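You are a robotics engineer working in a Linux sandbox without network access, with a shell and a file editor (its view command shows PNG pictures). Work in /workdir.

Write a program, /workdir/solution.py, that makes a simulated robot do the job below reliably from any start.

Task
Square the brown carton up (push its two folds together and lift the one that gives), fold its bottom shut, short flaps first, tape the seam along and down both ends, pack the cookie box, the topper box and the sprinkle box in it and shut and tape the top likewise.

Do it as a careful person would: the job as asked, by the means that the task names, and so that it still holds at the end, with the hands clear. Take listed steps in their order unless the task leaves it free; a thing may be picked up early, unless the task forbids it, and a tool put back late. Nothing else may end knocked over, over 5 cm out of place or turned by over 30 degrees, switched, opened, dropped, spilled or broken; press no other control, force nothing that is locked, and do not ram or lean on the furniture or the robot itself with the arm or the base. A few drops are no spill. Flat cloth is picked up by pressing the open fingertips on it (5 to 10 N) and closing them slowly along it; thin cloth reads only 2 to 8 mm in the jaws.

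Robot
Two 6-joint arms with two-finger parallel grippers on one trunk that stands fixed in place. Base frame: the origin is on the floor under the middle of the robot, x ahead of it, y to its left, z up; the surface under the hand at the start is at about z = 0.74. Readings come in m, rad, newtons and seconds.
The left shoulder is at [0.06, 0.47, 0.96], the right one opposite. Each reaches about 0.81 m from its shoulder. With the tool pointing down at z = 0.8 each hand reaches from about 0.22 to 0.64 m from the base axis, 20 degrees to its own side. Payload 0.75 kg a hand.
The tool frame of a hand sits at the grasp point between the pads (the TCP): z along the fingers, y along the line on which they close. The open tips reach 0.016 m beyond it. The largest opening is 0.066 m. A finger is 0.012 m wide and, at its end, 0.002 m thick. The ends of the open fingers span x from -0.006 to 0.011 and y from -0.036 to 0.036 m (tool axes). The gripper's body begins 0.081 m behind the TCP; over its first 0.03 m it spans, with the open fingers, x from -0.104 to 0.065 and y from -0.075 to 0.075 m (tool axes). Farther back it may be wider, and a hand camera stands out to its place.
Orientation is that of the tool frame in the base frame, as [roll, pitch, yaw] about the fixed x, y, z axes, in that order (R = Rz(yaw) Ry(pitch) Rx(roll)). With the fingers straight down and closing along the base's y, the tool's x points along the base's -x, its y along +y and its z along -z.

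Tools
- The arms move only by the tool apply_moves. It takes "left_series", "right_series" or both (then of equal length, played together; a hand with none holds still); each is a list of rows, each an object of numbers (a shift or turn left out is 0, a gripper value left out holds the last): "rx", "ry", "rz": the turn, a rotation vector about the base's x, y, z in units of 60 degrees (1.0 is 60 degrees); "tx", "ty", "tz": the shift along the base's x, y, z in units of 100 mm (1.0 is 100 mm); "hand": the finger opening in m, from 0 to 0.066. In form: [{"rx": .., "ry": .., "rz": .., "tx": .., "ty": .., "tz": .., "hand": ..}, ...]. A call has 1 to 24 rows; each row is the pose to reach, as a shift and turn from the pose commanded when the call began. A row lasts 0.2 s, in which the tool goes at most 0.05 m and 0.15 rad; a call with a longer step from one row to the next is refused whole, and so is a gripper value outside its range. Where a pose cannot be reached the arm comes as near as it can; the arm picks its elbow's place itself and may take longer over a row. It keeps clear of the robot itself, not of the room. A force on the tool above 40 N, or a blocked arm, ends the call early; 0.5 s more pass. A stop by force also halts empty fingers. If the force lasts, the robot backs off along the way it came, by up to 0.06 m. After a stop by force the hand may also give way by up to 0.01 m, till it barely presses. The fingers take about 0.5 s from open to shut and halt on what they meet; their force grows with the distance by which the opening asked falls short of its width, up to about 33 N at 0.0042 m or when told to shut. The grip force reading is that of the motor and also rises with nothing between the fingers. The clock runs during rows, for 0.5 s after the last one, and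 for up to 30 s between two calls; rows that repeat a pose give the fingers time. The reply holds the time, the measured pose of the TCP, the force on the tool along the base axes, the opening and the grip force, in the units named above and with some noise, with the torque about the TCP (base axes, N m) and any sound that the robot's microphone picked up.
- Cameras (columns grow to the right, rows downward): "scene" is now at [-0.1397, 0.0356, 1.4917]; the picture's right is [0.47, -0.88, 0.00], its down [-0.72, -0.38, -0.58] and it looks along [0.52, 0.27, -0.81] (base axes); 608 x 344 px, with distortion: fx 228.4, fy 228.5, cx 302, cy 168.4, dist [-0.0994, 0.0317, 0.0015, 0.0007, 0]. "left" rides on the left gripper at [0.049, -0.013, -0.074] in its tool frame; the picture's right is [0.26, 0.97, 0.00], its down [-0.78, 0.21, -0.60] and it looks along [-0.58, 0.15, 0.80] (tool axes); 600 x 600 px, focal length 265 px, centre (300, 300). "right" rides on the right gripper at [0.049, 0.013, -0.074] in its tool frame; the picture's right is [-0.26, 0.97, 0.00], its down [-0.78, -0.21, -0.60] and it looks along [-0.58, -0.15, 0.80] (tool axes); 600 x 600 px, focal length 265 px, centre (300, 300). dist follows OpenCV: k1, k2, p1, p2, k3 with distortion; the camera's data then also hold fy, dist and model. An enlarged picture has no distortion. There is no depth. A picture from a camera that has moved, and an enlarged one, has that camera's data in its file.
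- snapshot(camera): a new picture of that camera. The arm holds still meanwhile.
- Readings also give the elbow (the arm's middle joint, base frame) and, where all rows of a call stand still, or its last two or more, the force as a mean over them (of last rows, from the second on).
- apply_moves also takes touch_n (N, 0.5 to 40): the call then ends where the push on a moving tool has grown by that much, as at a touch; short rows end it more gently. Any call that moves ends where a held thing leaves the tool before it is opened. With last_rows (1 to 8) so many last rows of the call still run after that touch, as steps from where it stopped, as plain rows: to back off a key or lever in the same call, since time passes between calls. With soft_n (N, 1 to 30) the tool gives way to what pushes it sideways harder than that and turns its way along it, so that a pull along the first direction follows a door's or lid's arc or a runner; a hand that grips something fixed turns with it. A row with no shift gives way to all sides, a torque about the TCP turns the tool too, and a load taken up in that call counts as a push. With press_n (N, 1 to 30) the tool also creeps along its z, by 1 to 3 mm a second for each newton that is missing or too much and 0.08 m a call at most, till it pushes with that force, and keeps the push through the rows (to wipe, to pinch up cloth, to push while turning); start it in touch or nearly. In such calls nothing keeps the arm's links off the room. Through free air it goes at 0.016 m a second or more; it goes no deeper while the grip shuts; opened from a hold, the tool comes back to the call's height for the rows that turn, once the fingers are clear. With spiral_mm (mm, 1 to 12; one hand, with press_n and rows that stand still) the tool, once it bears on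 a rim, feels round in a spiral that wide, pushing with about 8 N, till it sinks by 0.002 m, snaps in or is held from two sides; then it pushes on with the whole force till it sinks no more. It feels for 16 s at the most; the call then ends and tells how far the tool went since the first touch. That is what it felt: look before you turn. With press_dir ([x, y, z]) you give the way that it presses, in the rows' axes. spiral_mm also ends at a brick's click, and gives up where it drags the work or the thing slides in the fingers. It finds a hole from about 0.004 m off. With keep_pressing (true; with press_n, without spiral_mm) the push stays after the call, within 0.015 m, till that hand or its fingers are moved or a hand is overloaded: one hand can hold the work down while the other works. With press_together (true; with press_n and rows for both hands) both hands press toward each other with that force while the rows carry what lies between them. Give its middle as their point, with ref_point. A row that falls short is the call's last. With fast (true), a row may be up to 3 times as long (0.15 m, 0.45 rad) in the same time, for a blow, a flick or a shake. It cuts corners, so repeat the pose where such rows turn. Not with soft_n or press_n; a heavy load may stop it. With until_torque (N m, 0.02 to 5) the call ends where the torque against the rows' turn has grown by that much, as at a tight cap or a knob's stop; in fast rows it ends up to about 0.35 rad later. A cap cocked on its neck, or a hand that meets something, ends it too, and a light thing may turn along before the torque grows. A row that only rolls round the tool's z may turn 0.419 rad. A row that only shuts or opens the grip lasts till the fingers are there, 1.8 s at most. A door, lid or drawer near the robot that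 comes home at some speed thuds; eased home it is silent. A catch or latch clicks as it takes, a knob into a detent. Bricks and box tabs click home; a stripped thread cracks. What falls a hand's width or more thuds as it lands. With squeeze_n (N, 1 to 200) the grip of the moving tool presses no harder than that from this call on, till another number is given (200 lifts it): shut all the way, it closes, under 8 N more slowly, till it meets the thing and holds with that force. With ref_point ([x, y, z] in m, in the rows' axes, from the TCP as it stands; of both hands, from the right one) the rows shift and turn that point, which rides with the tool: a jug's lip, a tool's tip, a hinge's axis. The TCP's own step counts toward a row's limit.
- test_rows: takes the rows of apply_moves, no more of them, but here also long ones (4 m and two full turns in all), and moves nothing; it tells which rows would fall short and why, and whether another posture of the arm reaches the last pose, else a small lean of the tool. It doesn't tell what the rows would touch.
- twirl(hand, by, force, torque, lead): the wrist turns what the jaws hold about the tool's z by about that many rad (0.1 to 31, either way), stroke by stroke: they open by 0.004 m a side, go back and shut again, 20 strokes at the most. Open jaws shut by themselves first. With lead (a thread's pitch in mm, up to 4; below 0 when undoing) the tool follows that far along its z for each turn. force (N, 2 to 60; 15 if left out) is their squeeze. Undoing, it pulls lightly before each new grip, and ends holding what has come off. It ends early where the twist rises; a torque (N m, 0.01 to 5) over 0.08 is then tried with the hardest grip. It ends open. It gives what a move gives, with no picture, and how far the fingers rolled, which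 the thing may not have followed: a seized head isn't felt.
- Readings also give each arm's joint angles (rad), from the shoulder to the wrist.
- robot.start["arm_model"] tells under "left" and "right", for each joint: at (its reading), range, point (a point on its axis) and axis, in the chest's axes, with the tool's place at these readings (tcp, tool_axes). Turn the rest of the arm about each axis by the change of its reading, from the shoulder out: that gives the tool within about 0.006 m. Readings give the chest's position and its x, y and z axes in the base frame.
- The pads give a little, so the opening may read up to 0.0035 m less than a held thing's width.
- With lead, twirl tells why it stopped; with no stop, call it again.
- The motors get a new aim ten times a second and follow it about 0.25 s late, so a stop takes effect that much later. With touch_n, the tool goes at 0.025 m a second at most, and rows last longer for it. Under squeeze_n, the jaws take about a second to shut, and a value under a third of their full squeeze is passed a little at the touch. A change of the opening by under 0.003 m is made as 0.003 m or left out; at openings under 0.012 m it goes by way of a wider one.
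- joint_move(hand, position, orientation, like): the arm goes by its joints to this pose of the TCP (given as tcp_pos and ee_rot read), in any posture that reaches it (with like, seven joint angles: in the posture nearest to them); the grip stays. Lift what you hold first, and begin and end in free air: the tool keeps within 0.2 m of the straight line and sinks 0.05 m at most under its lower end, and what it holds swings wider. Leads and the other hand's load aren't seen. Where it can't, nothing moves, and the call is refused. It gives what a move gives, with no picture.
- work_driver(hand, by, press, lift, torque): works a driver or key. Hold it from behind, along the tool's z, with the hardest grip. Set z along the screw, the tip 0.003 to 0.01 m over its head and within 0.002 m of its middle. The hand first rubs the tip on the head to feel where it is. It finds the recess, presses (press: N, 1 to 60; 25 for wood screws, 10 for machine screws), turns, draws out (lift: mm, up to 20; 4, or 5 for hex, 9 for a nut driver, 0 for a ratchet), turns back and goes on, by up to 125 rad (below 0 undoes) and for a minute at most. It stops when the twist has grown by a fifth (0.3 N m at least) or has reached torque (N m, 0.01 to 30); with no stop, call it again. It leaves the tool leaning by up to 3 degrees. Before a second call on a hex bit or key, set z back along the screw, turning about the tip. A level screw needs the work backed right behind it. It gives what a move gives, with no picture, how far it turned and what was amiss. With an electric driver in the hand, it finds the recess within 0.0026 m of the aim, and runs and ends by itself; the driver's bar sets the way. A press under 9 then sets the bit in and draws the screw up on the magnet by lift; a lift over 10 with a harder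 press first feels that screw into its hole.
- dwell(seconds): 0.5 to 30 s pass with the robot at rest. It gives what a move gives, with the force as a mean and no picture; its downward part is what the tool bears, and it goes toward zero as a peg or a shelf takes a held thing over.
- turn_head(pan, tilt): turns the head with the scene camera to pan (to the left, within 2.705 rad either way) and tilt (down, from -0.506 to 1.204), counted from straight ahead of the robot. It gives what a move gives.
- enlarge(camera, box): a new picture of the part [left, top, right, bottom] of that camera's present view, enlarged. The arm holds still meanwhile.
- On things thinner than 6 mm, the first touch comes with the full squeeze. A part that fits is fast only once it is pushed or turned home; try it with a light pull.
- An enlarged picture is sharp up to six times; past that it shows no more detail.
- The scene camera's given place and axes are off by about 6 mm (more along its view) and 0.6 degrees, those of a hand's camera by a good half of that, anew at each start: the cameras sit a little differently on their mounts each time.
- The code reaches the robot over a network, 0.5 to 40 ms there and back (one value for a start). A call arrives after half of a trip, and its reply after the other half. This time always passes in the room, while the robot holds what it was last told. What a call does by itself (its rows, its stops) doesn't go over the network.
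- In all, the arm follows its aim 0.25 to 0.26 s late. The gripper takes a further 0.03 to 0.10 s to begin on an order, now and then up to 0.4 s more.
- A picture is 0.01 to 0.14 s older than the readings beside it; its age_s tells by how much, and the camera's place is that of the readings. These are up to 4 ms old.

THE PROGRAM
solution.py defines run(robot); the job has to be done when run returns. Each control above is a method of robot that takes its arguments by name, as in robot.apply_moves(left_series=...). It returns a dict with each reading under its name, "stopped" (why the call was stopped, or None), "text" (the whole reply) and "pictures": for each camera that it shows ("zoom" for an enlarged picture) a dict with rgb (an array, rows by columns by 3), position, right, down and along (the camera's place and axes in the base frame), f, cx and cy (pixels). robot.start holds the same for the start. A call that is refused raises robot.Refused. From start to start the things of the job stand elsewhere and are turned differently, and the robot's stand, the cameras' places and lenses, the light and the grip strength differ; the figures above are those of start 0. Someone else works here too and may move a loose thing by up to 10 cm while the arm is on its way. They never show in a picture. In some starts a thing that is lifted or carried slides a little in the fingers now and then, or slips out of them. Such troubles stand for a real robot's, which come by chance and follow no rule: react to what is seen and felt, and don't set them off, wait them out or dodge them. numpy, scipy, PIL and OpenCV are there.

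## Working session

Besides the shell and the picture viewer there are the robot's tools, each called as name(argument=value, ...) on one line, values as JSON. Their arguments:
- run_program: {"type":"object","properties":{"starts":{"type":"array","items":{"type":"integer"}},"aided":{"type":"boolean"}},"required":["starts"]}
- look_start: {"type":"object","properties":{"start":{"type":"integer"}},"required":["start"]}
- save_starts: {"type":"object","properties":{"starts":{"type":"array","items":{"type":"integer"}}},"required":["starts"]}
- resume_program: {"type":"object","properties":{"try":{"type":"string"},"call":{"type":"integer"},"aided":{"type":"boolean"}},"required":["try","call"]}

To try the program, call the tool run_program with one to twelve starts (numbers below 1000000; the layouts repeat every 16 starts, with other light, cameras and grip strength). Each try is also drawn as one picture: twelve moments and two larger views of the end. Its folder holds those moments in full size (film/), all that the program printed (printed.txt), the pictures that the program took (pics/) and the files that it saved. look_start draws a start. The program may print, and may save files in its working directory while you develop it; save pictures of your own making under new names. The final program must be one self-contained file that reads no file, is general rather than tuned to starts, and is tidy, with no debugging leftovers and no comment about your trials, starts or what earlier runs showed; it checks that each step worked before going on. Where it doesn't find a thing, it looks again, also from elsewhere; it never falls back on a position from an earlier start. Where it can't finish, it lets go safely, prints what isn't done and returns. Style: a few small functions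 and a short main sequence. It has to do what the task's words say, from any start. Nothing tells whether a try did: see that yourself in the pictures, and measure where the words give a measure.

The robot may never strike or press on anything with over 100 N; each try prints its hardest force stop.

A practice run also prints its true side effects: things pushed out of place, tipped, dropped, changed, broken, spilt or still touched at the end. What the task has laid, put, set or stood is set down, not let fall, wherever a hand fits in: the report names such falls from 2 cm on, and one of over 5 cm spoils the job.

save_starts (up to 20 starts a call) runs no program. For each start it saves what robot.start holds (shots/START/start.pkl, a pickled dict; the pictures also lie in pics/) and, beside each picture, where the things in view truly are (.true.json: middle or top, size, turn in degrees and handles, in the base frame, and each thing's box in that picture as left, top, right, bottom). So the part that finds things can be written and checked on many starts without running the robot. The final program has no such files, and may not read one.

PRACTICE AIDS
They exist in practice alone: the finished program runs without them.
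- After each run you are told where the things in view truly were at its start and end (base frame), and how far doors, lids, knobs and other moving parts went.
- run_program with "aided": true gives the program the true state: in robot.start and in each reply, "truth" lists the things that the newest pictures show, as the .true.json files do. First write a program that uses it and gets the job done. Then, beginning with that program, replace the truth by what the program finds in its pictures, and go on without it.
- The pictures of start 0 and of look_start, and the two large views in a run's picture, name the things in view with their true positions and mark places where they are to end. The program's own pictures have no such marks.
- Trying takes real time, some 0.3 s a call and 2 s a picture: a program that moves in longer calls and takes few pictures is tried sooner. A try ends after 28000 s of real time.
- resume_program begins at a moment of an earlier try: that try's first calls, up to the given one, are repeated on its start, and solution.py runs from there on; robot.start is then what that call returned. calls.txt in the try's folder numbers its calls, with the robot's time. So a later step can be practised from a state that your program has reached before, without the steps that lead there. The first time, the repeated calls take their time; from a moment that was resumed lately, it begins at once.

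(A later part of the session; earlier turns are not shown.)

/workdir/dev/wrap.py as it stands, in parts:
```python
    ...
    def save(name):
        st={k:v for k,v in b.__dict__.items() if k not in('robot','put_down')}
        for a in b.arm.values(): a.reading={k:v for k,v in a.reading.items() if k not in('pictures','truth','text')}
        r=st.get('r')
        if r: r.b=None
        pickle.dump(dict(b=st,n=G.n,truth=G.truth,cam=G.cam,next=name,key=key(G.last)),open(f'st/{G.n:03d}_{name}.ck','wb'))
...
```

```bash
cd /workdir; cp src_081/*.py src/; cut -c1-200 runs/084_start2011/log.txt | head -40; ls runs/084_start2011/pics | grep zoom.png | tr '\n' ' ' | cut -c1-500; sed -n 119,232p src/d_steps.py
```

```text
== survey call 0 t=0 rt=0
 see[15] calibr cam[0. -0.1 -0.2][-4 -1 -15] L[0.8 0.2 -0.2 -0.1 0.6] R[0. -0.2 -0.3 0.3 2.6] miss[1 1 1 1 0 0 1 0 1 0 1 1]
 see[17] gun [450 -322]9 q0.88 err[-2 -1]-1.3
 see[17] flat [421 63]180 q0.98 err[-2 -2]-0.4
 see[17] cookie [619 212]225 q0.91 err[2 1]-2.6
 see[17] topper [628 426]87 q0.86 err[0 -3]-1.3
 see[17] sprink [502 -182]-13 q0.83 err[2 4]-2.2
 see[19] roll@left 3.7 q0.97
 see[19] tip@left [-3 2]
 see[20] roll@right 1.2 q0.98
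 see[20] tip@right [-2 6]
== open call 21 t=30 rt=49
[24 34s] pressed: Bw178 lw2 c=[423 64 747] y18 t90 l[1 1 1]w0 
[25 37s] drawn: Bw178 lw2 c=[412 70 747] y33 t90 l[1 -3 0]w0 
 see[28] cookie [526 327]-102 q0.91 err[1 0]-0.7
[30 45s] pressed: Bw178 lw2 c=[412 70 748] y14 t90 r[3 1 7]w0 
[31 46s] drawn: Bw178 lw2 c=[412 70 748] y14 t90 r[-1 1 6]w0 
 see[34] sprink [588 -196]-18 q0.82 err[-1 5]1.4
[36 55s] pressed: Bw178 lw2 c=[412 70 748] y14 t90 r[1 2 -4]w0 
[37 56s] drawn: Bw178 lw2 c=[412 70 748] y14 t90 r[-2 1 -4]w0 
 see[40] sprink [549 -173]-15 q0.81 err[1 4]0.4
[47 69s] edge: Bw178 lw2 c=[413 67 748] y14 t90 l[-4 -2 0]w0 r[-3 0 -1]w0 up 4.8 9.7 out 2.1 0.2
[48 73s] opened 35: Bw145 lw35 c=[414 80 788] y-15 t90 l[-2 -1 0]w0 r[-4 1 -1]w0 spread 2.0
[49 74s] opened 65: Bw110 lw70 c=[409 109 819] y17 t90 l[4 1 1]w0 r[0 -2 -3]w0 
[51 78s] opened 95: Bb-1 Bw76 lt4 lw104 c=[412 151 823] y22 t90 l[1 -6 3]w0 r[3 -10 -22]w35 
[52 80s] alone: Bb-1 Bw79 lt1 lw101 c=[412 153 817] y-26 t90 l[0 -2 2]w0 r[4 -12 -22]w34 
[54 87s] overbent: Bb-4 Bw46 lt1 lw134 c=[413 183 797] y26 t90 l[0 -3 1]w0 r[13 -9 -10]w35 
 see[58] carton tube [377 -337] -75 skew4 fl0,-0 q0.99 err[22 -8]-5.9
[58 93s] tube: Bb-1 Bw97 fb2 ft1 lt1 lw83 c=[355 -330 868] y-80 t86 
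== stand call 58 t=93 rt=149
 see[59] carton tube [366 -322] -66 skew13 fl0,-0 q0.56 err[31 -36]-2.4
[59 93s] tube: Bb-1 Bw97 fb1 ft1 lw83 rb-1 rw83 c=[335 -286 856] y38 t86 
 see[60] carton tube [365 -313] -152 skew13 fl0,0 q0.75 err[30 -27]1.9
[60 93s] tube: Bb-1 Bw97 fb1 ft1 lw83 rw83 c=[335 -286 856] y37 t86 
 see[63] carton@right tube [376 -243] -153 skew23 fl-0,0 q0.84 err[41 42]0.9
[63 106s] tube: Bb-1 Bw97 fb1 ft1 lw83 rw83 c=[335 -286 856] y37 t86 
  ?? 64 left sing [ 0.953  0.605  1.541  1.528  0.122 -1.608] [ 0.41  -0.063  0.901]
  ?? 65 left sing [ 0.96   0.745  1.411  1.608  0.116 -1.684] [ 0.422 -0.087  0.866]
  ?? 66 left sing [ 0.969  0.878  1.202  0.994  0.129 -1.061] [ 0.437 -0.117  0.851]
[66 120s] pinched: Bb-1 Bw109 fb1 ft1 lt1 lw71 rw71 c=[350 -311 862] y-133 t87 l[0 2 -3]w0 r[0 0 0]w0 
005_zoom.png 008_zoom.png 010_zoom.png 012_zoom.png 015_zoom.png 017_zoom.png 020_zoom.png 026_zoom.png 034_zoom.png 042_zoom.png 049_zoom.png 072_zoom.png 073_zoom.png 074_zoom.png 090_zoom.png 091_zoom.png 102_zoom.png 107_zoom.png 115_zoom.png 116_zoom.png 121_zoom.png 123_zoom.png 136_zoom.png 137_zoom.png 148_zoom.png 153_zoom.png 162_zoom.png 163_zoom.png 179_zoom.png 180_zoom.png 195_zoom.png 196_zoom.png 209_zoom.png 210_zoom.png 225_zoom.png 226_zoom.png 239_zoom.png 240_zoom.png 254_zo
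def flat_contacts(start, goal):
    """A point on the flat carton for each hand: well apart, and as near to the shoulders as can be."""
    points = [(x, y, FLAT_TOP) for x in (-0.085, -0.025, 0.025, 0.085) for y in np.linspace(-0.14, 0.14, 7)]

    def cost(pair):
        ends = [[spot.at(*point) for point in pair] for spot in (start, goal)]
        crowding = sum(max(0, 0.17 - left[1] + right[1]) for left, right in ends)
        return 5 * crowding + sum(max(0.45, *[radius(hand, end[k]) for end in ends]) ** 4
                                  for k, hand in enumerate(SIDE)) - 0.1 * np.hypot(*np.subtract(*pair)[:2])

    return dict(zip(SIDE, min(((left, right) for left in points for right in points), key=cost)))


def lay_out(b):
    """Slide the flat carton to where it is opened, and the boxes out of its way."""
    goal = squaring_place(b)
    keep_out = [(b.at['flat'].toward(goal, share), FLAT_HALF - 0.01) for share in (0.25, 0.5, 0.75)]
    keep_out += [(goal, FLAT_HALF), (Spot(goal.at(-0.02, 0.04), 0), vec(0.055, 0.31)), (work_place(b), PACKING_ROOM),
                 (packing_place(b), PACKING_ROOM)]
    make_room(b, BOXES, keep_out, PICKING_REACH)
    for _ in range(9):
        flat = b.at['flat']
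        if flat.near(goal, 0.014, 3.5):
            return
        stage = flat.toward(goal, min(1, 35 / (abs(wrap(goal.yaw - flat.yaw)) + 1e-6)))
        drag(b, {hand: [flat.toward(stage, share).at(*point) for share in np.linspace(0, 1, 4)]
                 for hand, point in flat_contacts(flat, stage).items()}, 8)
        b.at['flat'] = stage
        look_at_table(b, 'flat', *BOXES)
    raise Trouble('the flat carton does not come to lie before the hands')


# ---------------------------------------------------------------- squaring the carton up

# The left and the right fingertip above the table as they push the folds; a carton that stays flat is met otherwise next time.
TIP_HEIGHTS = np.array([(2.1, 7.4), (1.3, 8.2), (2.9, 7.4), (1.0, 6.6), (2.1, 8.8)]) / 1000


def square_up(b):
    """Push the two folds together, lift the right one, and bend it on beyond square so that it stays."""
    flat, out, up = b.at['flat'], {hand: 0.02 for hand in SIDE}, {hand: 0.012 for hand in SIDE}

    def fold(hand, angle=0, inward=0.0, down=0.0, above=0.0):
        """The hand's way with the carton opened by an angle. From 65 degrees on the right one cups its corner."""
        if hand == 'left':
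            lean, gap, shift = np.interp(angle, (35, 65), (45, 52)), 0, vec(0, 0, np.interp(angle, (35, 65), (0, 0.012)))
        else:
            lean, gap = np.interp(angle, (30, 65, 115, 135), (10, 45, 45, 52)), np.interp(angle, (65, 85), (0, 0.036))
            shift = vec(0, 0.15 * (1 - cos(angle)), max(0, 0.15 * sin(angle) - 0.004))
            shift += gap * vec(0, sin(lean) * np.tan(np.radians(90.1 - angle)) + cos(lean) / 2, -sin(lean) / 2)
        point = vec(-0.02, SIDE[hand] * (FLAT_HALF[1] + out[hand]), up[hand] + above) + shift
        return tip(flat.at(*point), leaning(flat, SIDE[hand] * Y, lean), gap, flat.R @ vec(0, -SIDE[hand] * inward, -down))

    def settle(values, axis, share=1.0):
        for hand in SIDE:
            values[hand] -= share * b.arm[hand].lag() @ (flat.R @ axis(hand))

    def play(steps, speed):
        b.both(lambda hand: [fold(hand, *step) for step in steps], speed=speed, touching=True)

    b.both(lambda hand: [fold(hand, above=0.09), fold(hand, above=0.008)])
    while sinking := [hand for hand in SIDE if b.arm[hand].lag()[2] > -0.005 and up[hand] > -0.015]:
        up.update({hand: up[hand] - 0.005 for hand in sinking})
        play([(0,)], 0.06)
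    b.both(lambda hand: [moved(b.arm[hand].want, -(b.arm[hand].lag()[2] + 0.001) * Z)], touching=True)
    for hand, height in zip(SIDE, TIP_HEIGHTS[b.tries % len(TIP_HEIGHTS)]):
        up[hand], out[hand] = b.arm[hand].fingertip()[2] - TABLE + height, 0.012
    play([(0, 0, 0, 0.003), (0,)], 0.06)
    settle(up, lambda hand: Z, -0.7)
    out.update(left=0.0, right=0.0)
    play([(0,), (0, 8), (0, 18)], 0.06)
    settle(out, lambda hand: SIDE[hand] * Y)
    note(b, 'edge', 'up %.1f %.1f out %.1f %.1f' % (up['left'] * 1000, up['right'] * 1000, out['left'] * 1000, out['right'] * 1000))
    play([(0, 18), (7, 18), (14, 12), (25, 8), (35, 8)], 0.045)
    spread = (b.arm['right'].lag() - b.arm['left'].lag()) @ flat.R[:, 1]
    note(b, 'opened 35', 'spread %.1f' % (spread * 1000))
    if not -0.014 < spread < 0.013:
        play([(20, 10), (7, 10), (0, 6)] if spread > 0 else [], 0.06)
        b.both(lambda hand: [moved(b.arm[hand].want, vec(0, 0.02 * SIDE[hand], up)) for up in (0.005, 0.16)])
        raise Trouble('the carton did not open')
    play([(45, 5), (55, 4), (65, 4)], 0.07)
    note(b, 'opened 65')
    play([(72, 3), (79, 3), (86, 3, 2), (95, 3, 3)], 0.06)
    b.go('right', fold('right', 95, 2, 9), touching=True)
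    note(b, 'opened 95')
    up['right'] -= b.arm['right'].lag()[2]
    b.go('left', moved(b.arm['left'].want, vec(0, 0.05, 0.02)), moved(b.arm['left'].want, vec(0, 0.11, 0.17)))
    note(b, 'alone')
    b.go('right', *[fold('right', angle, 1.5, down) for angle, down in ((95, 9), (105, 7), (115, 5), (125, 4), (135, 4))],
         speed=0.08, hold=20, touching=True)
    note(b, 'overbent')
    b.go('right', *[fold('right', angle) for angle in range(125, 74, -10)], speed=0.1, touching=True)
    b.go('right', moved(b.arm['right'].want, vec(0, -0.06, 0.05)))
    b.park()


def open_carton(b):
    if 'flat' in b.at:
        look_at_table(b, 'flat', *BOXES)
        lay_out(b)
        square_up(b)
        flat = b.at.pop('flat')
        b.at['carton'] = Spot(flat.at(0, FLAT_HALF[1] - HALF_LENGTH, HALF_WIDTH), flat.yaw - 90)
    if abs(find_carton(b, 'tube').skew) > 15:
        raise Trouble('the carton does not stay square')


def tip_up(b, lying, pinches, swing, goal):
    """Pinch upright flaps of the carton, which lies with them towards the robot, and turn it till they point up.

    The swing's stops are (share of the way to the goal, height of the carton's middle, angle).
    """
    def holding(spot, pitch=0, gap=None):
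        R = spot.R @ rot(Y, pitch)
```

View /workdir/runs/084_start2011/film.png

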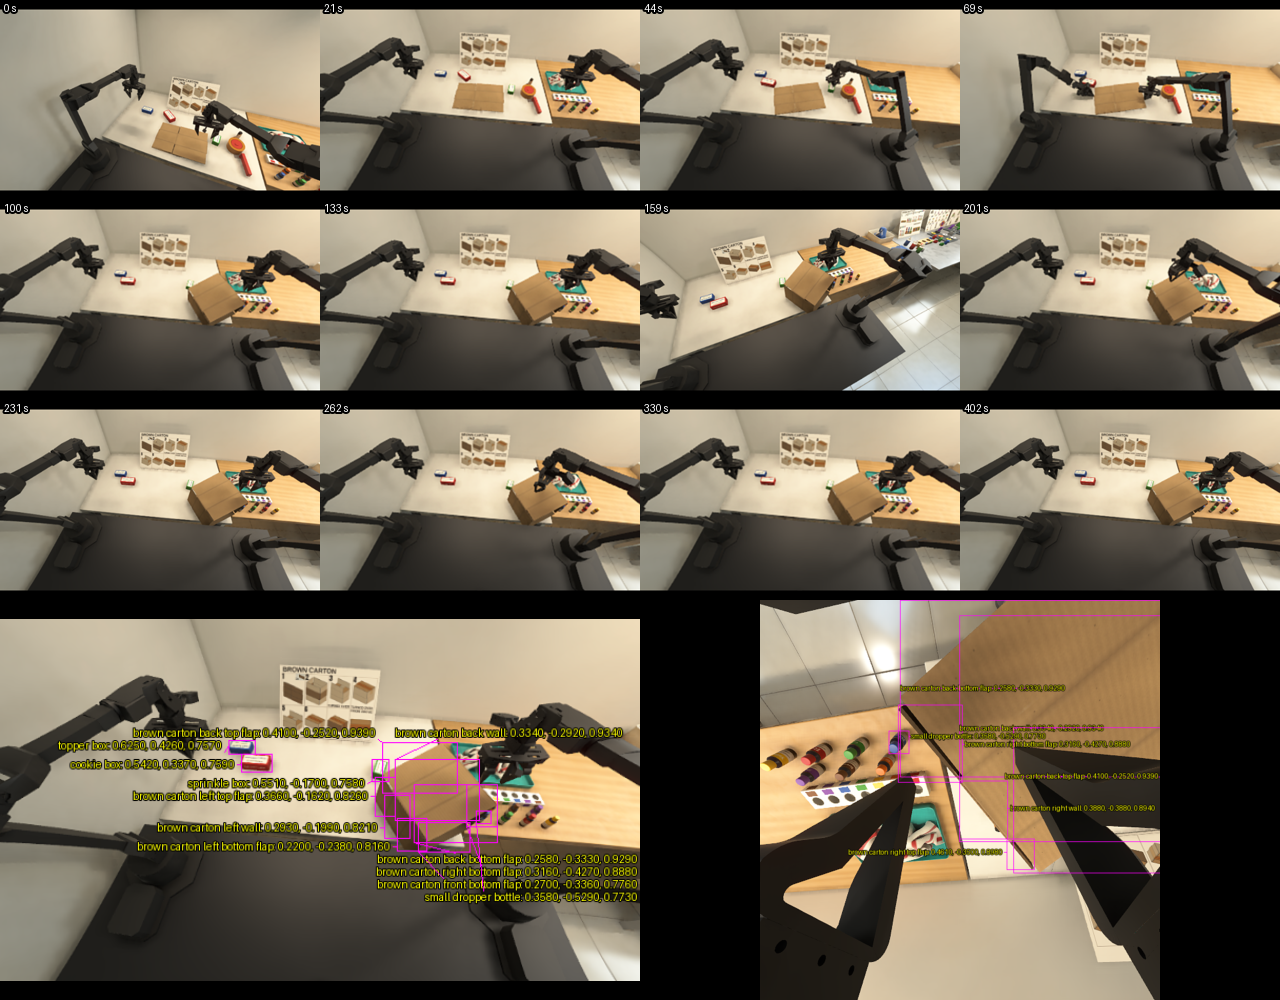

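```bash
cd /workdir; cmp solution.py final_081.py && echo same; grep -n "def square_up" -A95 src/d_steps.py
```

```text
same
157:def square_up(b):
158-    """Push the two folds together, lift the right one, and bend it on beyond square so that it stays."""
159-    flat, out, up = b.at['flat'], {hand: 0.02 for hand in SIDE}, {hand: 0.012 for hand in SIDE}
160-
161-    def fold(hand, angle=0, inward=0.0, down=0.0, above=0.0):
162-        """The hand's way with the carton opened by an angle. From 65 degrees on the right one cups its corner."""
163-        if hand == 'left':
164-            lean, gap, shift = np.interp(angle, (35, 65), (45, 52)), 0, vec(0, 0, np.interp(angle, (35, 65), (0, 0.012)))
165-        else:
166-            lean, gap = np.interp(angle, (30, 65, 115, 135), (10, 45, 45, 52)), np.interp(angle, (65, 85), (0, 0.036))
167-            shift = vec(0, 0.15 * (1 - cos(angle)), max(0, 0.15 * sin(angle) - 0.004))
168-            shift += gap * vec(0, sin(lean) * np.tan(np.radians(90.1 - angle)) + cos(lean) / 2, -sin(lean) / 2)
169-        point = vec(-0.02, SIDE[hand] * (FLAT_HALF[1] + out[hand]), up[hand] + above) + shift
170-        return tip(flat.at(*point), leaning(flat, SIDE[hand] * Y, lean), gap, flat.R @ vec(0, -SIDE[hand] * inward, -down))
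171-
172-    def settle(values, axis, share=1.0):
173-        for hand in SIDE:
174-            values[hand] -= share * b.arm[hand].lag() @ (flat.R @ axis(hand))
175-
176-    def play(steps, speed):
177-        b.both(lambda hand: [fold(hand, *step) for step in steps], speed=speed, touching=True)
178-
179-    b.both(lambda hand: [fold(hand, above=0.09), fold(hand, above=0.008)])
180-    while sinking := [hand for hand in SIDE if b.arm[hand].lag()[2] > -0.005 and up[hand] > -0.015]:
181-        up.update({hand: up[hand] - 0.005 for hand in sinking})
182-        play([(0,)], 0.06)
183-    b.both(lambda hand: [moved(b.arm[hand].want, -(b.arm[hand].lag()[2] + 0.001) * Z)], touching=True)
184-    for hand, height in zip(SIDE, TIP_HEIGHTS[b.tries % len(TIP_HEIGHTS)]):
185-        up[hand], out[hand] = b.arm[hand].fingertip()[2] - TABLE + height, 0.012
186-    play([(0, 0, 0, 0.003), (0,)], 0.06)
187-    settle(up, lambda hand: Z, -0.7)
188-    out.update(left=0.0, right=0.0)
189-    play([(0,), (0, 8), (0, 18)], 0.06)
190-    settle(out, lambda hand: SIDE[hand] * Y)
191-    note(b, 'edge', 'up %.1f %.1f out %.1f %.1f' % (up['left'] * 1000, up['right'] * 1000, out['left'] * 1000, out['right'] * 1000))
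192-    play([(0, 18), (7, 18), (14, 12), (25, 8), (35, 8)], 0.045)
193-    spread = (b.arm['right'].lag() - b.arm['left'].lag()) @ flat.R[:, 1]
194-    note(b, 'opened 35', 'spread %.1f' % (spread * 1000))
195-    if not -0.014 < spread < 0.013:
196-        play([(20, 10), (7, 10), (0, 6)] if spread > 0 else [], 0.06)
197-        b.both(lambda hand: [moved(b.arm[hand].want, vec(0, 0.02 * SIDE[hand], up)) for up in (0.005, 0.16)])
198-        raise Trouble('the carton did not open')
199-    play([(45, 5), (55, 4), (65, 4)], 0.07)
200-    note(b, 'opened 65')
201-    play([(72, 3), (79, 3), (86, 3, 2), (95, 3, 3)], 0.06)
202-    b.go('right', fold('right', 95, 2, 9), touching=True)
203-    note(b, 'opened 95')
204-    up['right'] -= b.arm['right'].lag()[2]
205-    b.go('left', moved(b.arm['left'].want, vec(0, 0.05, 0.02)), moved(b.arm['left'].want, vec(0, 0.11, 0.17)))
206-    note(b, 'alone')
207-    b.go('right', *[fold('right', angle, 1.5, down) for angle, down in ((95, 9), (105, 7), (115, 5), (125, 4), (135, 4))],
208-         speed=0.08, hold=20, touching=True)
209-    note(b, 'overbent')
210-    b.go('right', *[fold('right', angle) for angle in range(125, 74, -10)], speed=0.1, touching=True)
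211-    b.go('right', moved(b.arm['right'].want, vec(0, -0.06, 0.05)))
212-    b.park()
213-
214-
215-def open_carton(b):
216-    if 'flat' in b.at:
217-        look_at_table(b, 'flat', *BOXES)
218-        lay_out(b)
219-        square_up(b)
220-        flat = b.at.pop('flat')
221-        b.at['carton'] = Spot(flat.at(0, FLAT_HALF[1] - HALF_LENGTH, HALF_WIDTH), flat.yaw - 90)
222-    if abs(find_carton(b, 'tube').skew) > 15:
223-        raise Trouble('the carton does not stay square')
224-
225-
226-def tip_up(b, lying, pinches, swing, goal):
227-    """Pinch upright flaps of the carton, which lies with them towards the robot, and turn it till they point up.
228-
229-    The swing's stops are (share of the way to the goal, height of the carton's middle, angle).
230-    """
231-    def holding(spot, pitch=0, gap=None):
232-        R = spot.R @ rot(Y, pitch)
233-        return {hand: Way(spot.c + R @ point, R @ rot(Y, -57) @ DOWN, gap) for hand, point in pinches.items()}
234-
235-    def play(*stops, **how):
236-        b.move({hand: [stop[hand] for stop in stops] for hand in pinches}, **how)
237-
238-    def swing_on():
239-        stops = [holding(Spot(vec(*lying.toward(goal, share).c[:2], up), lying.toward(goal, share).yaw), pitch)
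240-                 for share, up, pitch in swing]
241-        nearest = np.argmax([np.trace(stop['right'].R.T @ b.arm['right'].want.R) for stop in stops])
242-        play(*stops[nearest:], speed=0.15, touching=True)
243-        note(b, 'swung')
244-        b.put_down = None
245-        play(holding(goal, 90), speed=0.05, touching=True)
246-        play(holding(goal, 90, 0.04), hold=1, touching=True)
247-        b.move({hand: [within_reach(hand, Way(way.p + vec(-0.01, 0, 0.06), rot(Y, -20) @ way.R))]
248-                for hand, way in holding(goal, 90).items()})
249-
250-    b.move({hand: [Way(way.p + vec(-0.03, 0, 0.15), rot(Y, 20) @ way.R, OPEN), moved(way, lying.R @ vec(-0.06, 0, 0.05)),
251-                   moved(way, lying.R @ vec(-0.045, 0, 0.02))] for hand, way in holding(lying, gap=OPEN).items()})
252-    play(holding(lying), speed=0.08)
```

```bash
cd /workdir; for f in runs/08[04]*/log.txt; do echo $f; grep -a "opened 95\|opened 9" $f | head -3; done 2>/dev/null | head -80; ls runs | tail -20
```

```text
runs/080_start1002/log.txt
[64 102s] opened 95: Bw73 lw107 c=[422 148 822] y-1 t90 l[2 -7 5]w0 r[-7 2 1]w36 
runs/080_start1009/log.txt
[51 79s] opened 95: Bw70 lw110 rw110 c=[418 147 823] y-2 t90 l[-1 -5 4]w0 r[-7 3 2]w36 
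runs/080_start2006/log.txt
[58 94s] opened 95: Bw74 lw106 c=[420 154 823] y-4 t90 l[-2 -4 2]w0 r[-5 4 2]w36 
runs/080_start3008/log.txt
[52 80s] opened 95: Bw71 ft1 lw109 c=[418 151 822] y2 t90 l[0 -5 4]w0 r[-7 4 1]w36 
runs/080_start3009/log.txt
[51 78s] opened 95: Bw72 lw108 rw108 c=[420 151 823] y-2 t90 l[0 -5 4]w0 r[-6 3 2]w36 
runs/080_start3010/log.txt
[58 90s] opened 95: Bw72 lw108 c=[415 153 823] y-3 t90 l[0 -5 2]w0 r[-6 2 -1]w36 
runs/080_start3011/log.txt
[57 89s] opened 95: Bw72 lw108 c=[419 156 822] y-0 t90 l[0 -6 3]w0 r[-5 2 -1]w36 
runs/080_start3014/log.txt
[64 104s] opened 95: Bw74 ft1 lw106 c=[416 152 823] y-2 t90 l[-1 -5 3]w0 r[-5 3 1]w36 
runs/080_start3015/log.txt
[58 90s] opened 95: Bw72 ft1 lw108 c=[419 153 822] y1 t90 l[1 -6 4]w0 r[-7 3 1]w36 
runs/080_start3017/log.txt
[53 77s] opened 95: Bw74 lw106 c=[426 155 823] y-4 t90 l[1 -7 5]w0 r[-7 3 1]w36 
runs/080_start3021/log.txt
[59 94s] opened 95: Bw71 lw109 rw109 c=[421 197 824] y-0 t90 l[-5 -5 1]w0 r[-5 3 4]w36 
runs/080_start3022/log.txt
[70 111s] opened 95: Bw75 lw105 c=[409 152 822] y-2 t90 l[3 -5 5]w0 r[-6 3 2]w36 
runs/084_start2011/log.txt
[51 78s] opened 95: Bb-1 Bw76 lt4 lw104 c=[412 151 823] y22 t90 l[1 -6 3]w0 r[3 -10 -22]w35 
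runs/084_start3015/log.txt
[58 87s] opened 95: Bw72 lw108 c=[421 153 822] y1 t90 l[0 -5 4]w0 r[-8 5 1]w36 
runs/084_start4007/log.txt
[58 90s] opened 95: Bw71 lw109 c=[424 153 822] y-0 t90 l[0 -5 3]w0 r[-7 3 3]w36 
runs/084_start4009/log.txt
[51 74s] opened 95: Bw74 lw106 c=[425 153 822] y-0 t90 l[2 -7 4]w0 r[-7 3 0]w36 
runs/084_start4012/log.txt
[52 79s] opened 95: Bw74 ft1 lw106 rw106 c=[422 147 823] y-1 t90 l[0 -5 3]w0 r[-9 3 2]w36 
runs/084_start5009/log.txt
[52 78s] opened 95: Bw69 lw111 rw111 c=[419 150 824] y-4 t90 l[-1 -5 2]w0 r[-6 3 2]w36 
082_start70339
082_start88412
083_start3015
083_start345682
083_start4007
083_start4009
083_start4012
083_start5000
083_start5003
083_start5006
083_start5009
083_start5012
083_start5013
083_start5015
084_start2011
084_start3015
084_start4007
084_start4009
084_start4012
084_start5009
```

```bash
cd /workdir; head -40 runs/084_start2011/log.txt | cut -c1-230; echo; head -30 runs/084_start3015/log.txt | cut -c1-230; cat runs/084_start2011/printed.txt | head -30 | cut -c1-200
```

```text
== survey call 0 t=0 rt=0
 see[15] calibr cam[0. -0.1 -0.2][-4 -1 -15] L[0.8 0.2 -0.2 -0.1 0.6] R[0. -0.2 -0.3 0.3 2.6] miss[1 1 1 1 0 0 1 0 1 0 1 1]
 see[17] gun [450 -322]9 q0.88 err[-2 -1]-1.3
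 see[17] flat [421 63]180 q0.98 err[-2 -2]-0.4
 see[17] cookie [619 212]225 q0.91 err[2 1]-2.6
 see[17] topper [628 426]87 q0.86 err[0 -3]-1.3
 see[17] sprink [502 -182]-13 q0.83 err[2 4]-2.2
 see[19] roll@left 3.7 q0.97
 see[19] tip@left [-3 2]
 see[20] roll@right 1.2 q0.98
 see[20] tip@right [-2 6]
== open call 21 t=30 rt=49
[24 34s] pressed: Bw178 lw2 c=[423 64 747] y18 t90 l[1 1 1]w0 
[25 37s] drawn: Bw178 lw2 c=[412 70 747] y33 t90 l[1 -3 0]w0 
 see[28] cookie [526 327]-102 q0.91 err[1 0]-0.7
[30 45s] pressed: Bw178 lw2 c=[412 70 748] y14 t90 r[3 1 7]w0 
[31 46s] drawn: Bw178 lw2 c=[412 70 748] y14 t90 r[-1 1 6]w0 
 see[34] sprink [588 -196]-18 q0.82 err[-1 5]1.4
[36 55s] pressed: Bw178 lw2 c=[412 70 748] y14 t90 r[1 2 -4]w0 
[37 56s] drawn: Bw178 lw2 c=[412 70 748] y14 t90 r[-2 1 -4]w0 
 see[40] sprink [549 -173]-15 q0.81 err[1 4]0.4
[47 69s] edge: Bw178 lw2 c=[413 67 748] y14 t90 l[-4 -2 0]w0 r[-3 0 -1]w0 up 4.8 9.7 out 2.1 0.2
[48 73s] opened 35: Bw145 lw35 c=[414 80 788] y-15 t90 l[-2 -1 0]w0 r[-4 1 -1]w0 spread 2.0
[49 74s] opened 65: Bw110 lw70 c=[409 109 819] y17 t90 l[4 1 1]w0 r[0 -2 -3]w0 
[51 78s] opened 95: Bb-1 Bw76 lt4 lw104 c=[412 151 823] y22 t90 l[1 -6 3]w0 r[3 -10 -22]w35 
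[52 80s] alone: Bb-1 Bw79 lt1 lw101 c=[412 153 817] y-26 t90 l[0 -2 2]w0 r[4 -12 -22]w34 
[54 87s] overbent: Bb-4 Bw46 lt1 lw134 c=[413 183 797] y26 t90 l[0 -3 1]w0 r[13 -9 -10]w35 
 see[58] carton tube [377 -337] -75 skew4 fl0,-0 q0.99 err[22 -8]-5.9
[58 93s] tube: Bb-1 Bw97 fb2 ft1 lt1 lw83 c=[355 -330 868] y-80 t86 
== stand call 58 t=93 rt=149
 see[59] carton tube [366 -322] -66 skew13 fl0,-0 q0.56 err[31 -36]-2.4
[59 93s] tube: Bb-1 Bw97 fb1 ft1 lw83 rb-1 rw83 c=[335 -286 856] y38 t86 
 see[60] carton tube [365 -313] -152 skew13 fl0,0 q0.75 err[30 -27]1.9
[60 93s] tube: Bb-1 Bw97 fb1 ft1 lw83 rw83 c=[335 -286 856] y37 t86 
 see[63] carton@right tube [376 -243] -153 skew23 fl-0,0 q0.84 err[41 42]0.9
[63 106s] tube: Bb-1 Bw97 fb1 ft1 lw83 rw83 c=[335 -286 856] y37 t86 
  ?? 64 left sing [ 0.953  0.605  1.541  1.528  0.122 -1.608] [ 0.41  -0.063  0.901]
  ?? 65 left sing [ 0.96   0.745  1.411  1.608  0.116 -1.684] [ 0.422 -0.087  0.866]
  ?? 66 left sing [ 0.969  0.878  1.202  0.994  0.129 -1.061] [ 0.437 -0.117  0.851]
[66 120s] pinched: Bb-1 Bw109 fb1 ft1 lt1 lw71 rw71 c=[350 -311 862] y-133 t87 l[0 2 -3]w0 r[0 0 0]w0 

== survey call 0 t=0 rt=0
 see[15] calibr cam[-0.3 -0.2 -0.5][-7 -1 0] L[0.1 0.2 -0.4 0.6 1.7] R[0.2 -0.1 -0.1 -0. 1.5] miss[0 1 1 1 0 0 1 1 1 0 0 1]
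 see[17] gun [547 -270]25 q0.91 err[2 0]-1.6
 see[17] flat [396 -47]-16 q0.98 err[-1 -2]0.7
 see[17] cookie [389 324]32 q0.95 err[0 -4]0.4
 see[17] topper [512 266]105 q0.83 err[3 -1]0.8
 see[17] sprink [635 -59]126 q0.86 err[1 1]2.7
 see[19] roll@left -0.8 q0.98
 see[19] tip@left [0 0]
 see[20] roll@right -1.3 q0.98
 see[20] tip@right [-2 5]
== open call 21 t=29 rt=48
[24 33s] pressed: Bw178 lw2 c=[397 -47 747] y-16 t90 l[1 -1 -1]w0 
[25 35s] drawn: Bw178 lw2 c=[397 -46 748] y-103 t88 l[-2 2 -1]w0 
 see[28] cookie [332 452]51 q0.96 err[-2 -5]-0.9
[30 42s] pressed: lw2 c=[397 -47 737] y-17 t90 l[1 -2 -1]w0 
[31 44s] drawn: lw2 c=[397 -47 737] y-17 t90 l[0 0 -1]w0 
 see[34] topper [514 315]110 q0.84 err[4 -2]1.2
[36 52s] pressed: Bw178 lw2 c=[397 -46 748] y-17 t90 r[-4 -1 -3]w0 
[37 55s] drawn: Bw178 lw2 c=[397 -46 748] y-18 t90 r[-1 -3 -3]w0 
 see[40] sprink [536 -156]119 q0.92 err[1 -4]0.6
  ?? 42 right sing [ 0.969  0.323  2.283 -0.     0.186  0.   ] [ 0.272 -0.162  0.78 ]
[42 63s] pressed: Bw178 lw2 c=[397 -46 748] y-16 t90 l[3 -3 2]w0 r[3 3 0]w0 
  ?? 43 left sing [ 0.818  0.387  2.218 -0.001  0.188  0.002] [0.327 0.185 0.77 ]
  ?? 43 right sing [ 0.969  0.356  2.283 -0.     0.153  0.   ] [ 0.272 -0.162  0.77 ]
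[43 65s] drawn: Bw178 lw2 c=[414 63 748] y-1 t90 l[4 -3 4]w0 r[-5 1 -2]w0 
  ?? 44 left sing [ 0.795  0.355  2.286 -0.     0.152 -0.   ] [0.321 0.204 0.77 ]
 see[46] flat [413 63]0 q0.99 err[-1 0]1.1
 see[46] sprink [562 -147]90 q0.89 err[2 1]-0.1
[54 79s] edge: Bw178 lw2 c=[416 63 748] y-6 t90 l[-1 4 -1]w0 r[-1 -3 -1]w0 up 5.2 9.0 out -3.6 -3.0
Trouble: a hand does not reach its place
FAILED tuck Trouble('gave up') ['g:25'] rt 640
```

```bash
cd /workdir; sed -n 60,156p src/d_steps.py; grep -h "opened 95" runs/0[67]*/log.txt runs/05*/log.txt | sed -E 's/.* y(-?[0-9]+) t.*r\[(.*)\].*/\1 | \2/' | sort -n | awk '{print}' | (head -8; echo ...; tail -12)
```

```text
    if 'carton' not in b.at:
        return 0
    places = np.array([point, point + 0.1 * unit(SHOULDER[hand] - point)])[:, :2]
    here, behind = clearance(places, [(b.at['carton'], vec(END, HALF_WIDTH))])
    return 30 * (here < min(0.13, behind))


def drag(b, tracks, press):
    """Press a fingertip of each hand named on the first point of its track and draw it through the others."""
    def finger(hand, point, up, push):
        R = reaching(hand, point, 20 if len(tracks) > 1 else off_carton(b, hand, tracks[hand][0]))
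        return tip(point + (up + 0.009 * np.hypot(*R[:2, 2])) * Z, R, 0, push)

    def ways(part, up=0.0, force=0.0):
        return {hand: [finger(hand, point, up, force * (0.4 * unit(track[-1] - track[0]) * (len(track[part]) > 1) - Z))
                       for point in track[part]] for hand, track in tracks.items()}

    first, last = slice(0, 1), slice(-1, None)
    b.move({hand: ways(first, 0.1)[hand] + ways(first, 0.02)[hand] for hand in tracks})
    b.move(ways(first, 0, press), speed=0.06, touching=True)
    note(b, 'pressed')
    b.move(ways(slice(None), 0, press), speed=0.08, touching=True)
    note(b, 'drawn')
    b.move({hand: ways(last)[hand] + ways(last, 0.1)[hand] for hand in tracks})
    b.park(*tracks)


def make_room(b, names, keep_out, reach):
    """Slide boxes out of the zones, and to within reach. The finger goes deeper on one that did not follow it."""
    depth = dict.fromkeys(names, 0.001)
    for _ in range(8):
        goals = {name: free_place(b, name, keep_out, reach) for name in names}
        names_left = [name for name in names if not goals[name].near(b.at[name], 0.015, 360)]
        if not names_left:
            return
        name = names_left[0]
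        start, way = b.at[name], goals[name].c - b.at[name].c
        top = start.c + Z * (BOXES[name][2] / 2 - depth[name]) - 0.003 * unit(way)
        drag(b, {nearer_hand(top): np.linspace(top, top + way, 4)}, 5)
        b.at[name] = goals[name]
        look_at_table(b, *names)
        if b.at[name].near(start, np.linalg.norm(way) / 2, 360):
            depth[name] = min(0.009, depth[name] + 0.004)


def work_place(b):
    """Where the bottom is taped: both hands reach it there, and it is clear of the gun."""
    return Spot(vec(max(0.37, b.edge + 0.095), max(0.01, b.gun_home.c[1] + 0.235), ON_FLAPS), -27)


def packing_place(b):
    return Spot(vec(max(0.355, b.edge + 0.085), max(0.02, b.gun_home.c[1] + 0.235), ON_BOTTOM), -18)


def squaring_place(b):
    """Where the flat carton is opened: its folds face the hands, with room for the right one beside the gun."""
    return Spot(vec(0.41, max(-0.125, b.gun_home.c[1] + 0.125) + FLAT_HALF[1], TABLE), 0)


def flat_contacts(start, goal):
    """A point on the flat carton for each hand: well apart, and as near to the shoulders as can be."""
    points = [(x, y, FLAT_TOP) for x in (-0.085, -0.025, 0.025, 0.085) for y in np.linspace(-0.14, 0.14, 7)]

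    def cost(pair):
        ends = [[spot.at(*point) for point in pair] for spot in (start, goal)]
        crowding = sum(max(0, 0.17 - left[1] + right[1]) for left, right in ends)
        return 5 * crowding + sum(max(0.45, *[radius(hand, end[k]) for end in ends]) ** 4
                                  for k, hand in enumerate(SIDE)) - 0.1 * np.hypot(*np.subtract(*pair)[:2])

    return dict(zip(SIDE, min(((left, right) for left in points for right in points), key=cost)))


def lay_out(b):
    """Slide the flat carton to where it is opened, and the boxes out of its way."""
    goal = squaring_place(b)
    keep_out = [(b.at['flat'].toward(goal, share), FLAT_HALF - 0.01) for share in (0.25, 0.5, 0.75)]
    keep_out += [(goal, FLAT_HALF), (Spot(goal.at(-0.02, 0.04), 0), vec(0.055, 0.31)), (work_place(b), PACKING_ROOM),
                 (packing_place(b), PACKING_ROOM)]
    make_room(b, BOXES, keep_out, PICKING_REACH)
    for _ in range(9):
        flat = b.at['flat']
        if flat.near(goal, 0.014, 3.5):
            return
        stage = flat.toward(goal, min(1, 35 / (abs(wrap(goal.yaw - flat.yaw)) + 1e-6)))
        drag(b, {hand: [flat.toward(stage, share).at(*point) for share in np.linspace(0, 1, 4)]
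                 for hand, point in flat_contacts(flat, stage).items()}, 8)
        b.at['flat'] = stage
        look_at_table(b, 'flat', *BOXES)
    raise Trouble('the flat carton does not come to lie before the hands')


# ---------------------------------------------------------------- squaring the carton up

# The left and the right fingertip above the table as they push the folds; a carton that stays flat is met otherwise next time.
TIP_HEIGHTS = np.array([(2.1, 7.4), (1.3, 8.2), (2.9, 7.4), (1.0, 6.6), (2.1, 8.8)]) / 1000


-34 | -11 6 0
-6 | -6 4 2
-4 | -4 -1 3
-4 | -6 2 4
-3 | -4 1 1
-3 | -4 2 1
-3 | -6 -2 4]F[-9 -11 -1
-3 | -6 2 1
...
```

```bash
cd /workdir; python - <<'E'
import glob,re
import numpy as np
rows=[]
for f in sorted(glob.glob('runs/*/log.txt')):
    t=open(f,errors='ignore').read()
    m=re.search(r'opened 95:.*r\[([-\d ]+)\]w(\d+)',t)
    if m:
        rows.append((f,[int(x) for x in m.group(1).split()],int(m.group(2))))
print(len(rows))
rows=[r for r in rows if r[0]>='runs/05']
a=np.array([r[1] for r in rows]);print(len(a),a.mean(0),a.std(0))
for r in sorted(rows,key=lambda r:r[1][2])[:8]:print(r)
E
ls runs/084_start2011 runs/084_start2011/film runs/084_start2011/pics | head -60; sed -n 48,60p runs/084_start2011/calls.txt | cut -c1-300
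```

```text
111
111 [-6.32432432  2.72072072  1.28828829] [1.86074751 1.74588923 2.67247359]
('runs/084_start2011/log.txt', [3, -10, -22], 35)
('runs/062_start43/log.txt', [-3, -2, -9], 2)
('runs/080_start3010/log.txt', [-6, 2, -1], 36)
('runs/080_start3011/log.txt', [-5, 2, -1], 36)
('runs/059_start3/log.txt', [-11, 6, 0], 36)
('runs/061_start26/log.txt', [-7, 2, 0], 36)
('runs/062_start35/log.txt', [-9, 1, 0], 37)
('runs/062_start37/log.txt', [-5, 2, 0], 36)
runs/084_start2011:
calls.txt
film
film.png
log.txt
main_used.py
pics
printed.txt
see
solution.py
st

runs/084_start2011/film:
00_0s.png
01_21s.png
02_44s.png
03_69s.png
04_100s.png
05_133s.png
06_159s.png
07_201s.png
08_231s.png
09_262s.png
10_330s.png
11_402s.png

runs/084_start2011/pics:
000_left.json
000_left.png
000_right.json
000_right.png
000_scene.json
000_scene.png
002_scene.json
002_scene.png
005_zoom.json
005_zoom.png
008_zoom.json
008_zoom.png
010_zoom.json
010_zoom.png
012_zoom.json
012_zoom.png
015_zoom.json
015_zoom.png
017_zoom.json
017_zoom.png
020_zoom.json
020_zoom.png
023_left.json
023_left.png
024_right.json
024_right.png
026_zoom.json
026_zoom.png
034_zoom.json
034_zoom.png
042_zoom.json
042_zoom.png
049_zoom.json
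48 72.6 s apply_moves
49 74.3 s apply_moves
50 76.6 s apply_moves
51 77.6 s apply_moves
52 79.5 s apply_moves
53 84.8 s apply_moves
54 86.6 s apply_moves
55 89.5 s apply_moves
56 90.5 s apply_moves
57 92.8 s apply_moves
58 92.8 s enlarge
59 93.7 s enlarge
60 99.6 s enlarge
```

```bash
cd /workdir; grep -n "def tip\b\|def tip(" -A14 src/*.py; grep -n "def leaning" -A8 src/*.py; grep -n "def park" -A25 src/*.py; grep -n "def lag" -A8 src/*.py; grep -n "    def move" -A45 src/*.py
```

```text
src/a_core.py:131:def tip(point, R, gap=None, push=0 * Z):
src/a_core.py-132-    """The way that puts the fingertips on a point, pushing with a force."""
src/a_core.py-133-    reach = FINGERTIP * R[:, 2]
src/a_core.py-134-    return Way(point - reach, R, gap, wrench(push, reach))
src/a_core.py-135-
src/a_core.py-136-
src/a_core.py-137-def moved(way, shift, gap=None):
src/a_core.py-138-    """The same way shifted, without its load."""
src/a_core.py-139-    return Way(way.p + shift, way.R, way.gap if gap is None else gap)
src/a_core.py-140-
src/a_core.py-141-
src/a_core.py-142-def between(a, b, share):
src/a_core.py-143-    return Way(a.p + share * (b.p - a.p), turn(share * rotvec(b.R @ a.R.T)) @ a.R, b.gap,
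src/a_core.py-144-               a.load + share * (b.load - a.load))
src/a_core.py-145-
src/d_steps.py:298:def leaning(carton, out, degrees):
src/d_steps.py-299-    """Tool axes that close along the carton's y, with the wrist leaning towards `out`."""
src/d_steps.py-300-    return carton.R @ rot(np.cross(Z, out), degrees) @ DOWN
src/d_steps.py-301-
src/d_steps.py-302-
src/d_steps.py-303-def crease_push(carton, out, angle, rho, splayed=False):
src/d_steps.py-304-    """The force that it takes to fold a flap on, in or out, at this angle; a fresh crease resists most at 25 degrees."""
src/d_steps.py-305-    moment = np.sign(angle) * np.interp(abs(angle), (0, 10, 20, 35, 75), (0, 0.27, 0.43, 0.43, 0.28))
src/d_steps.py-306-    if splayed:
src/a_core.py:325:    def park(self, *hands):
src/a_core.py-326-        """Take hands that are clear of the work out of the scene camera's view."""
src/a_core.py-327-        ways = {hand: [Way(vec(0.3, 0.4 * SIDE[hand], 1.04), DOWN)] for hand in hands or SIDE}
src/a_core.py-328-        for hand in list(ways):
src/a_core.py-329-            if self.arm[hand].q[4] < 0 or abs(self.arm[hand].q[3]) > 1.7:
src/a_core.py-330-                self.jump(hand, *ways.pop(hand))
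src/a_core.py-331-        if ways:
src/a_core.py-332-            self.move(ways)
src/a_core.py:189:    def lag(self):
src/a_core.py-190-        return self.want.p - self.pose().p
src/a_core.py-191-
src/a_core.py-192-    def reset(self):
src/a_core.py-193-        self.want, self.aim = self.pose(), self.as_read()
src/a_core.py-194-        self.q, self.sense = self.joints() + self.offset, np.zeros(6)
src/a_core.py-195-
src/a_core.py-196-    def lead(self, way, q=None):
src/a_core.py-197-        if q is None:
--
src/e_tape.py:188:    def lag(self):
src/e_tape.py-189-        arm = self.b.arm['right']
src/e_tape.py-190-        return (roller_at(arm.want) - roller_at(arm.pose())) @ self.b.at['carton'].R
src/e_tape.py-191-
src/e_tape.py-192-    def settle(self, push, least=-1.0):
src/e_tape.py-193-        """Move the aim to where the roller is along the push, so that only the push bears on it. Tells how far."""
src/e_tape.py-194-        ahead = max(least, -self.lag() @ unit(push))
src/e_tape.py-195-        self.shift += ahead * unit(push)
src/e_tape.py-196-        return ahead
src/a_core.py:278:    def move(self, ways, speed=0.2, hold=0, touching=False):
src/a_core.py-279-        """Play one list of ways for each hand named, in step with one another."""
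src/a_core.py-280-        steps = {hand: [self.arm[hand].want] for hand in ways}
src/a_core.py-281-        for goals in zip(*ways.values()):
src/a_core.py-282-            legs = [(steps[hand][-1], goal) for hand, goal in zip(ways, goals)]
src/a_core.py-283-            count = max(max(np.linalg.norm(b.p - a.p) / (0.2 * speed), np.linalg.norm(rotvec(b.R @ a.R.T)) / 0.125,
src/a_core.py-284-                            np.linalg.norm((b.load - a.load)[:3]) / 4) for a, b in legs)
src/a_core.py-285-            count = max(1, int(np.ceil(count - 1e-6)))
src/a_core.py-286-            for hand, (a, b) in zip(ways, legs):
src/a_core.py-287-                steps[hand] += [between(a, b, (k + 1) / count) for k in range(count)]
src/a_core.py-288-        self.heard = ''
src/a_core.py-289-        self.play({hand: line[1:] + line[-1:] * hold for hand, line in steps.items()})
src/a_core.py-290-        if not touching:
src/a_core.py-291-            for hand in ways:
src/a_core.py-292-                self.arm[hand].learn()
src/a_core.py-293-
src/a_core.py-294-    def go(self, hand, *ways, **how):
src/a_core.py-295-        self.move({hand: ways}, **how)
src/a_core.py-296-
src/a_core.py-297-    def expect_near(self, distance, trouble, *hands):
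src/a_core.py-298-        if any(np.linalg.norm(self.arm[hand].lag()) > distance for hand in hands or SIDE):
src/a_core.py-299-            raise Trouble(trouble)
src/a_core.py-300-
src/a_core.py-301-    def both(self, ways_of, **how):
src/a_core.py-302-        self.move({hand: ways_of(hand) for hand in SIDE}, **how)
src/a_core.py-303-
src/a_core.py-304-    def braced(self, hand, *ways, share=1.0, **how):
src/a_core.py-305-        """Move one hand while the other, where it is, takes up a share of the level part of the push."""
src/a_core.py-306-        other = min(SIDE, key=hand.__eq__)
src/a_core.py-307-        still = self.arm[other].want
src/a_core.py-308-        self.move({hand: ways, other: [still._replace(load=vec(*-share * way.load[:2], *still.load[2:])) for way in ways]},
src/a_core.py-309-                  touching=True, **how)
src/a_core.py-310-
src/a_core.py-311-    def grip(self, hand, gap, squeeze=200):
src/a_core.py-312-        self.play({hand: [self.arm[hand].want._replace(gap=gap)] * (3 if squeeze > 100 else 12)}, squeeze_n=squeeze)
src/a_core.py-313-
src/a_core.py-314-    def jump(self, hand, way, wrist_up=False):
src/a_core.py-315-        """Go by the joints, which may change the way that the wrist is bent."""
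src/a_core.py-316-        q, arm = inverse(hand, way.p, way.R)[wrist_up], self.arm[hand]
src/a_core.py-317-        aim = copy(arm).lead(way, q)
src/a_core.py-318-        self.call('joint_move', hand=hand, position=aim.p.tolist(), like=np.insert(q, 2, 0).tolist(),
src/a_core.py-319-                  orientation=Rotation.from_matrix(aim.R).as_euler('xyz').tolist())
src/a_core.py-320-        arm.want, arm.aim = way, arm.lead(way, q)
src/a_core.py-321-
src/a_core.py-322-    def lift(self, height, hand):
src/a_core.py-323-        self.go(hand, within_reach(hand, moved(self.arm[hand].want, height * Z)))
```

```bash
cd /workdir; cat > solution.py <<'E'
import numpy as np
from scipy.spatial.transform import Rotation
from PIL import Image
def shot(robot,n):
    r=robot.snapshot(camera='right'); Image.fromarray(r['pictures']['right']['rgb']).save('dbg%d_r.png'%n)
    r=robot.enlarge(camera='scene',box=[220,90,400,270]); Image.fromarray(r['pictures']['zoom']['rgb']).save('dbg%d_s.png'%n)
    print(n,r['right_tcp_pos'],r['right_ee_rot'],r['right_grip_width'],r['right_ft_force'],r['right_finger_force'],[ (t.get('name'),t.get('middle')) for t in r.get('truth',[]) if 'carton' in str(t.get('name'))][:1])
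    return r
def run(robot):
    r=shot(robot,0)
    R=Rotation.from_euler('xyz',r['right_ee_rot']).as_matrix()
    d=-R[:,2]*0.3
    for k in (1,2):
        robot.apply_moves(right_series=[dict(tx=d[0]*s,ty=d[1]*s,tz=d[2]*s) for s in (0.33,0.66,1,1)])
        shot(robot,k)
E
```

```text
(no output)
```

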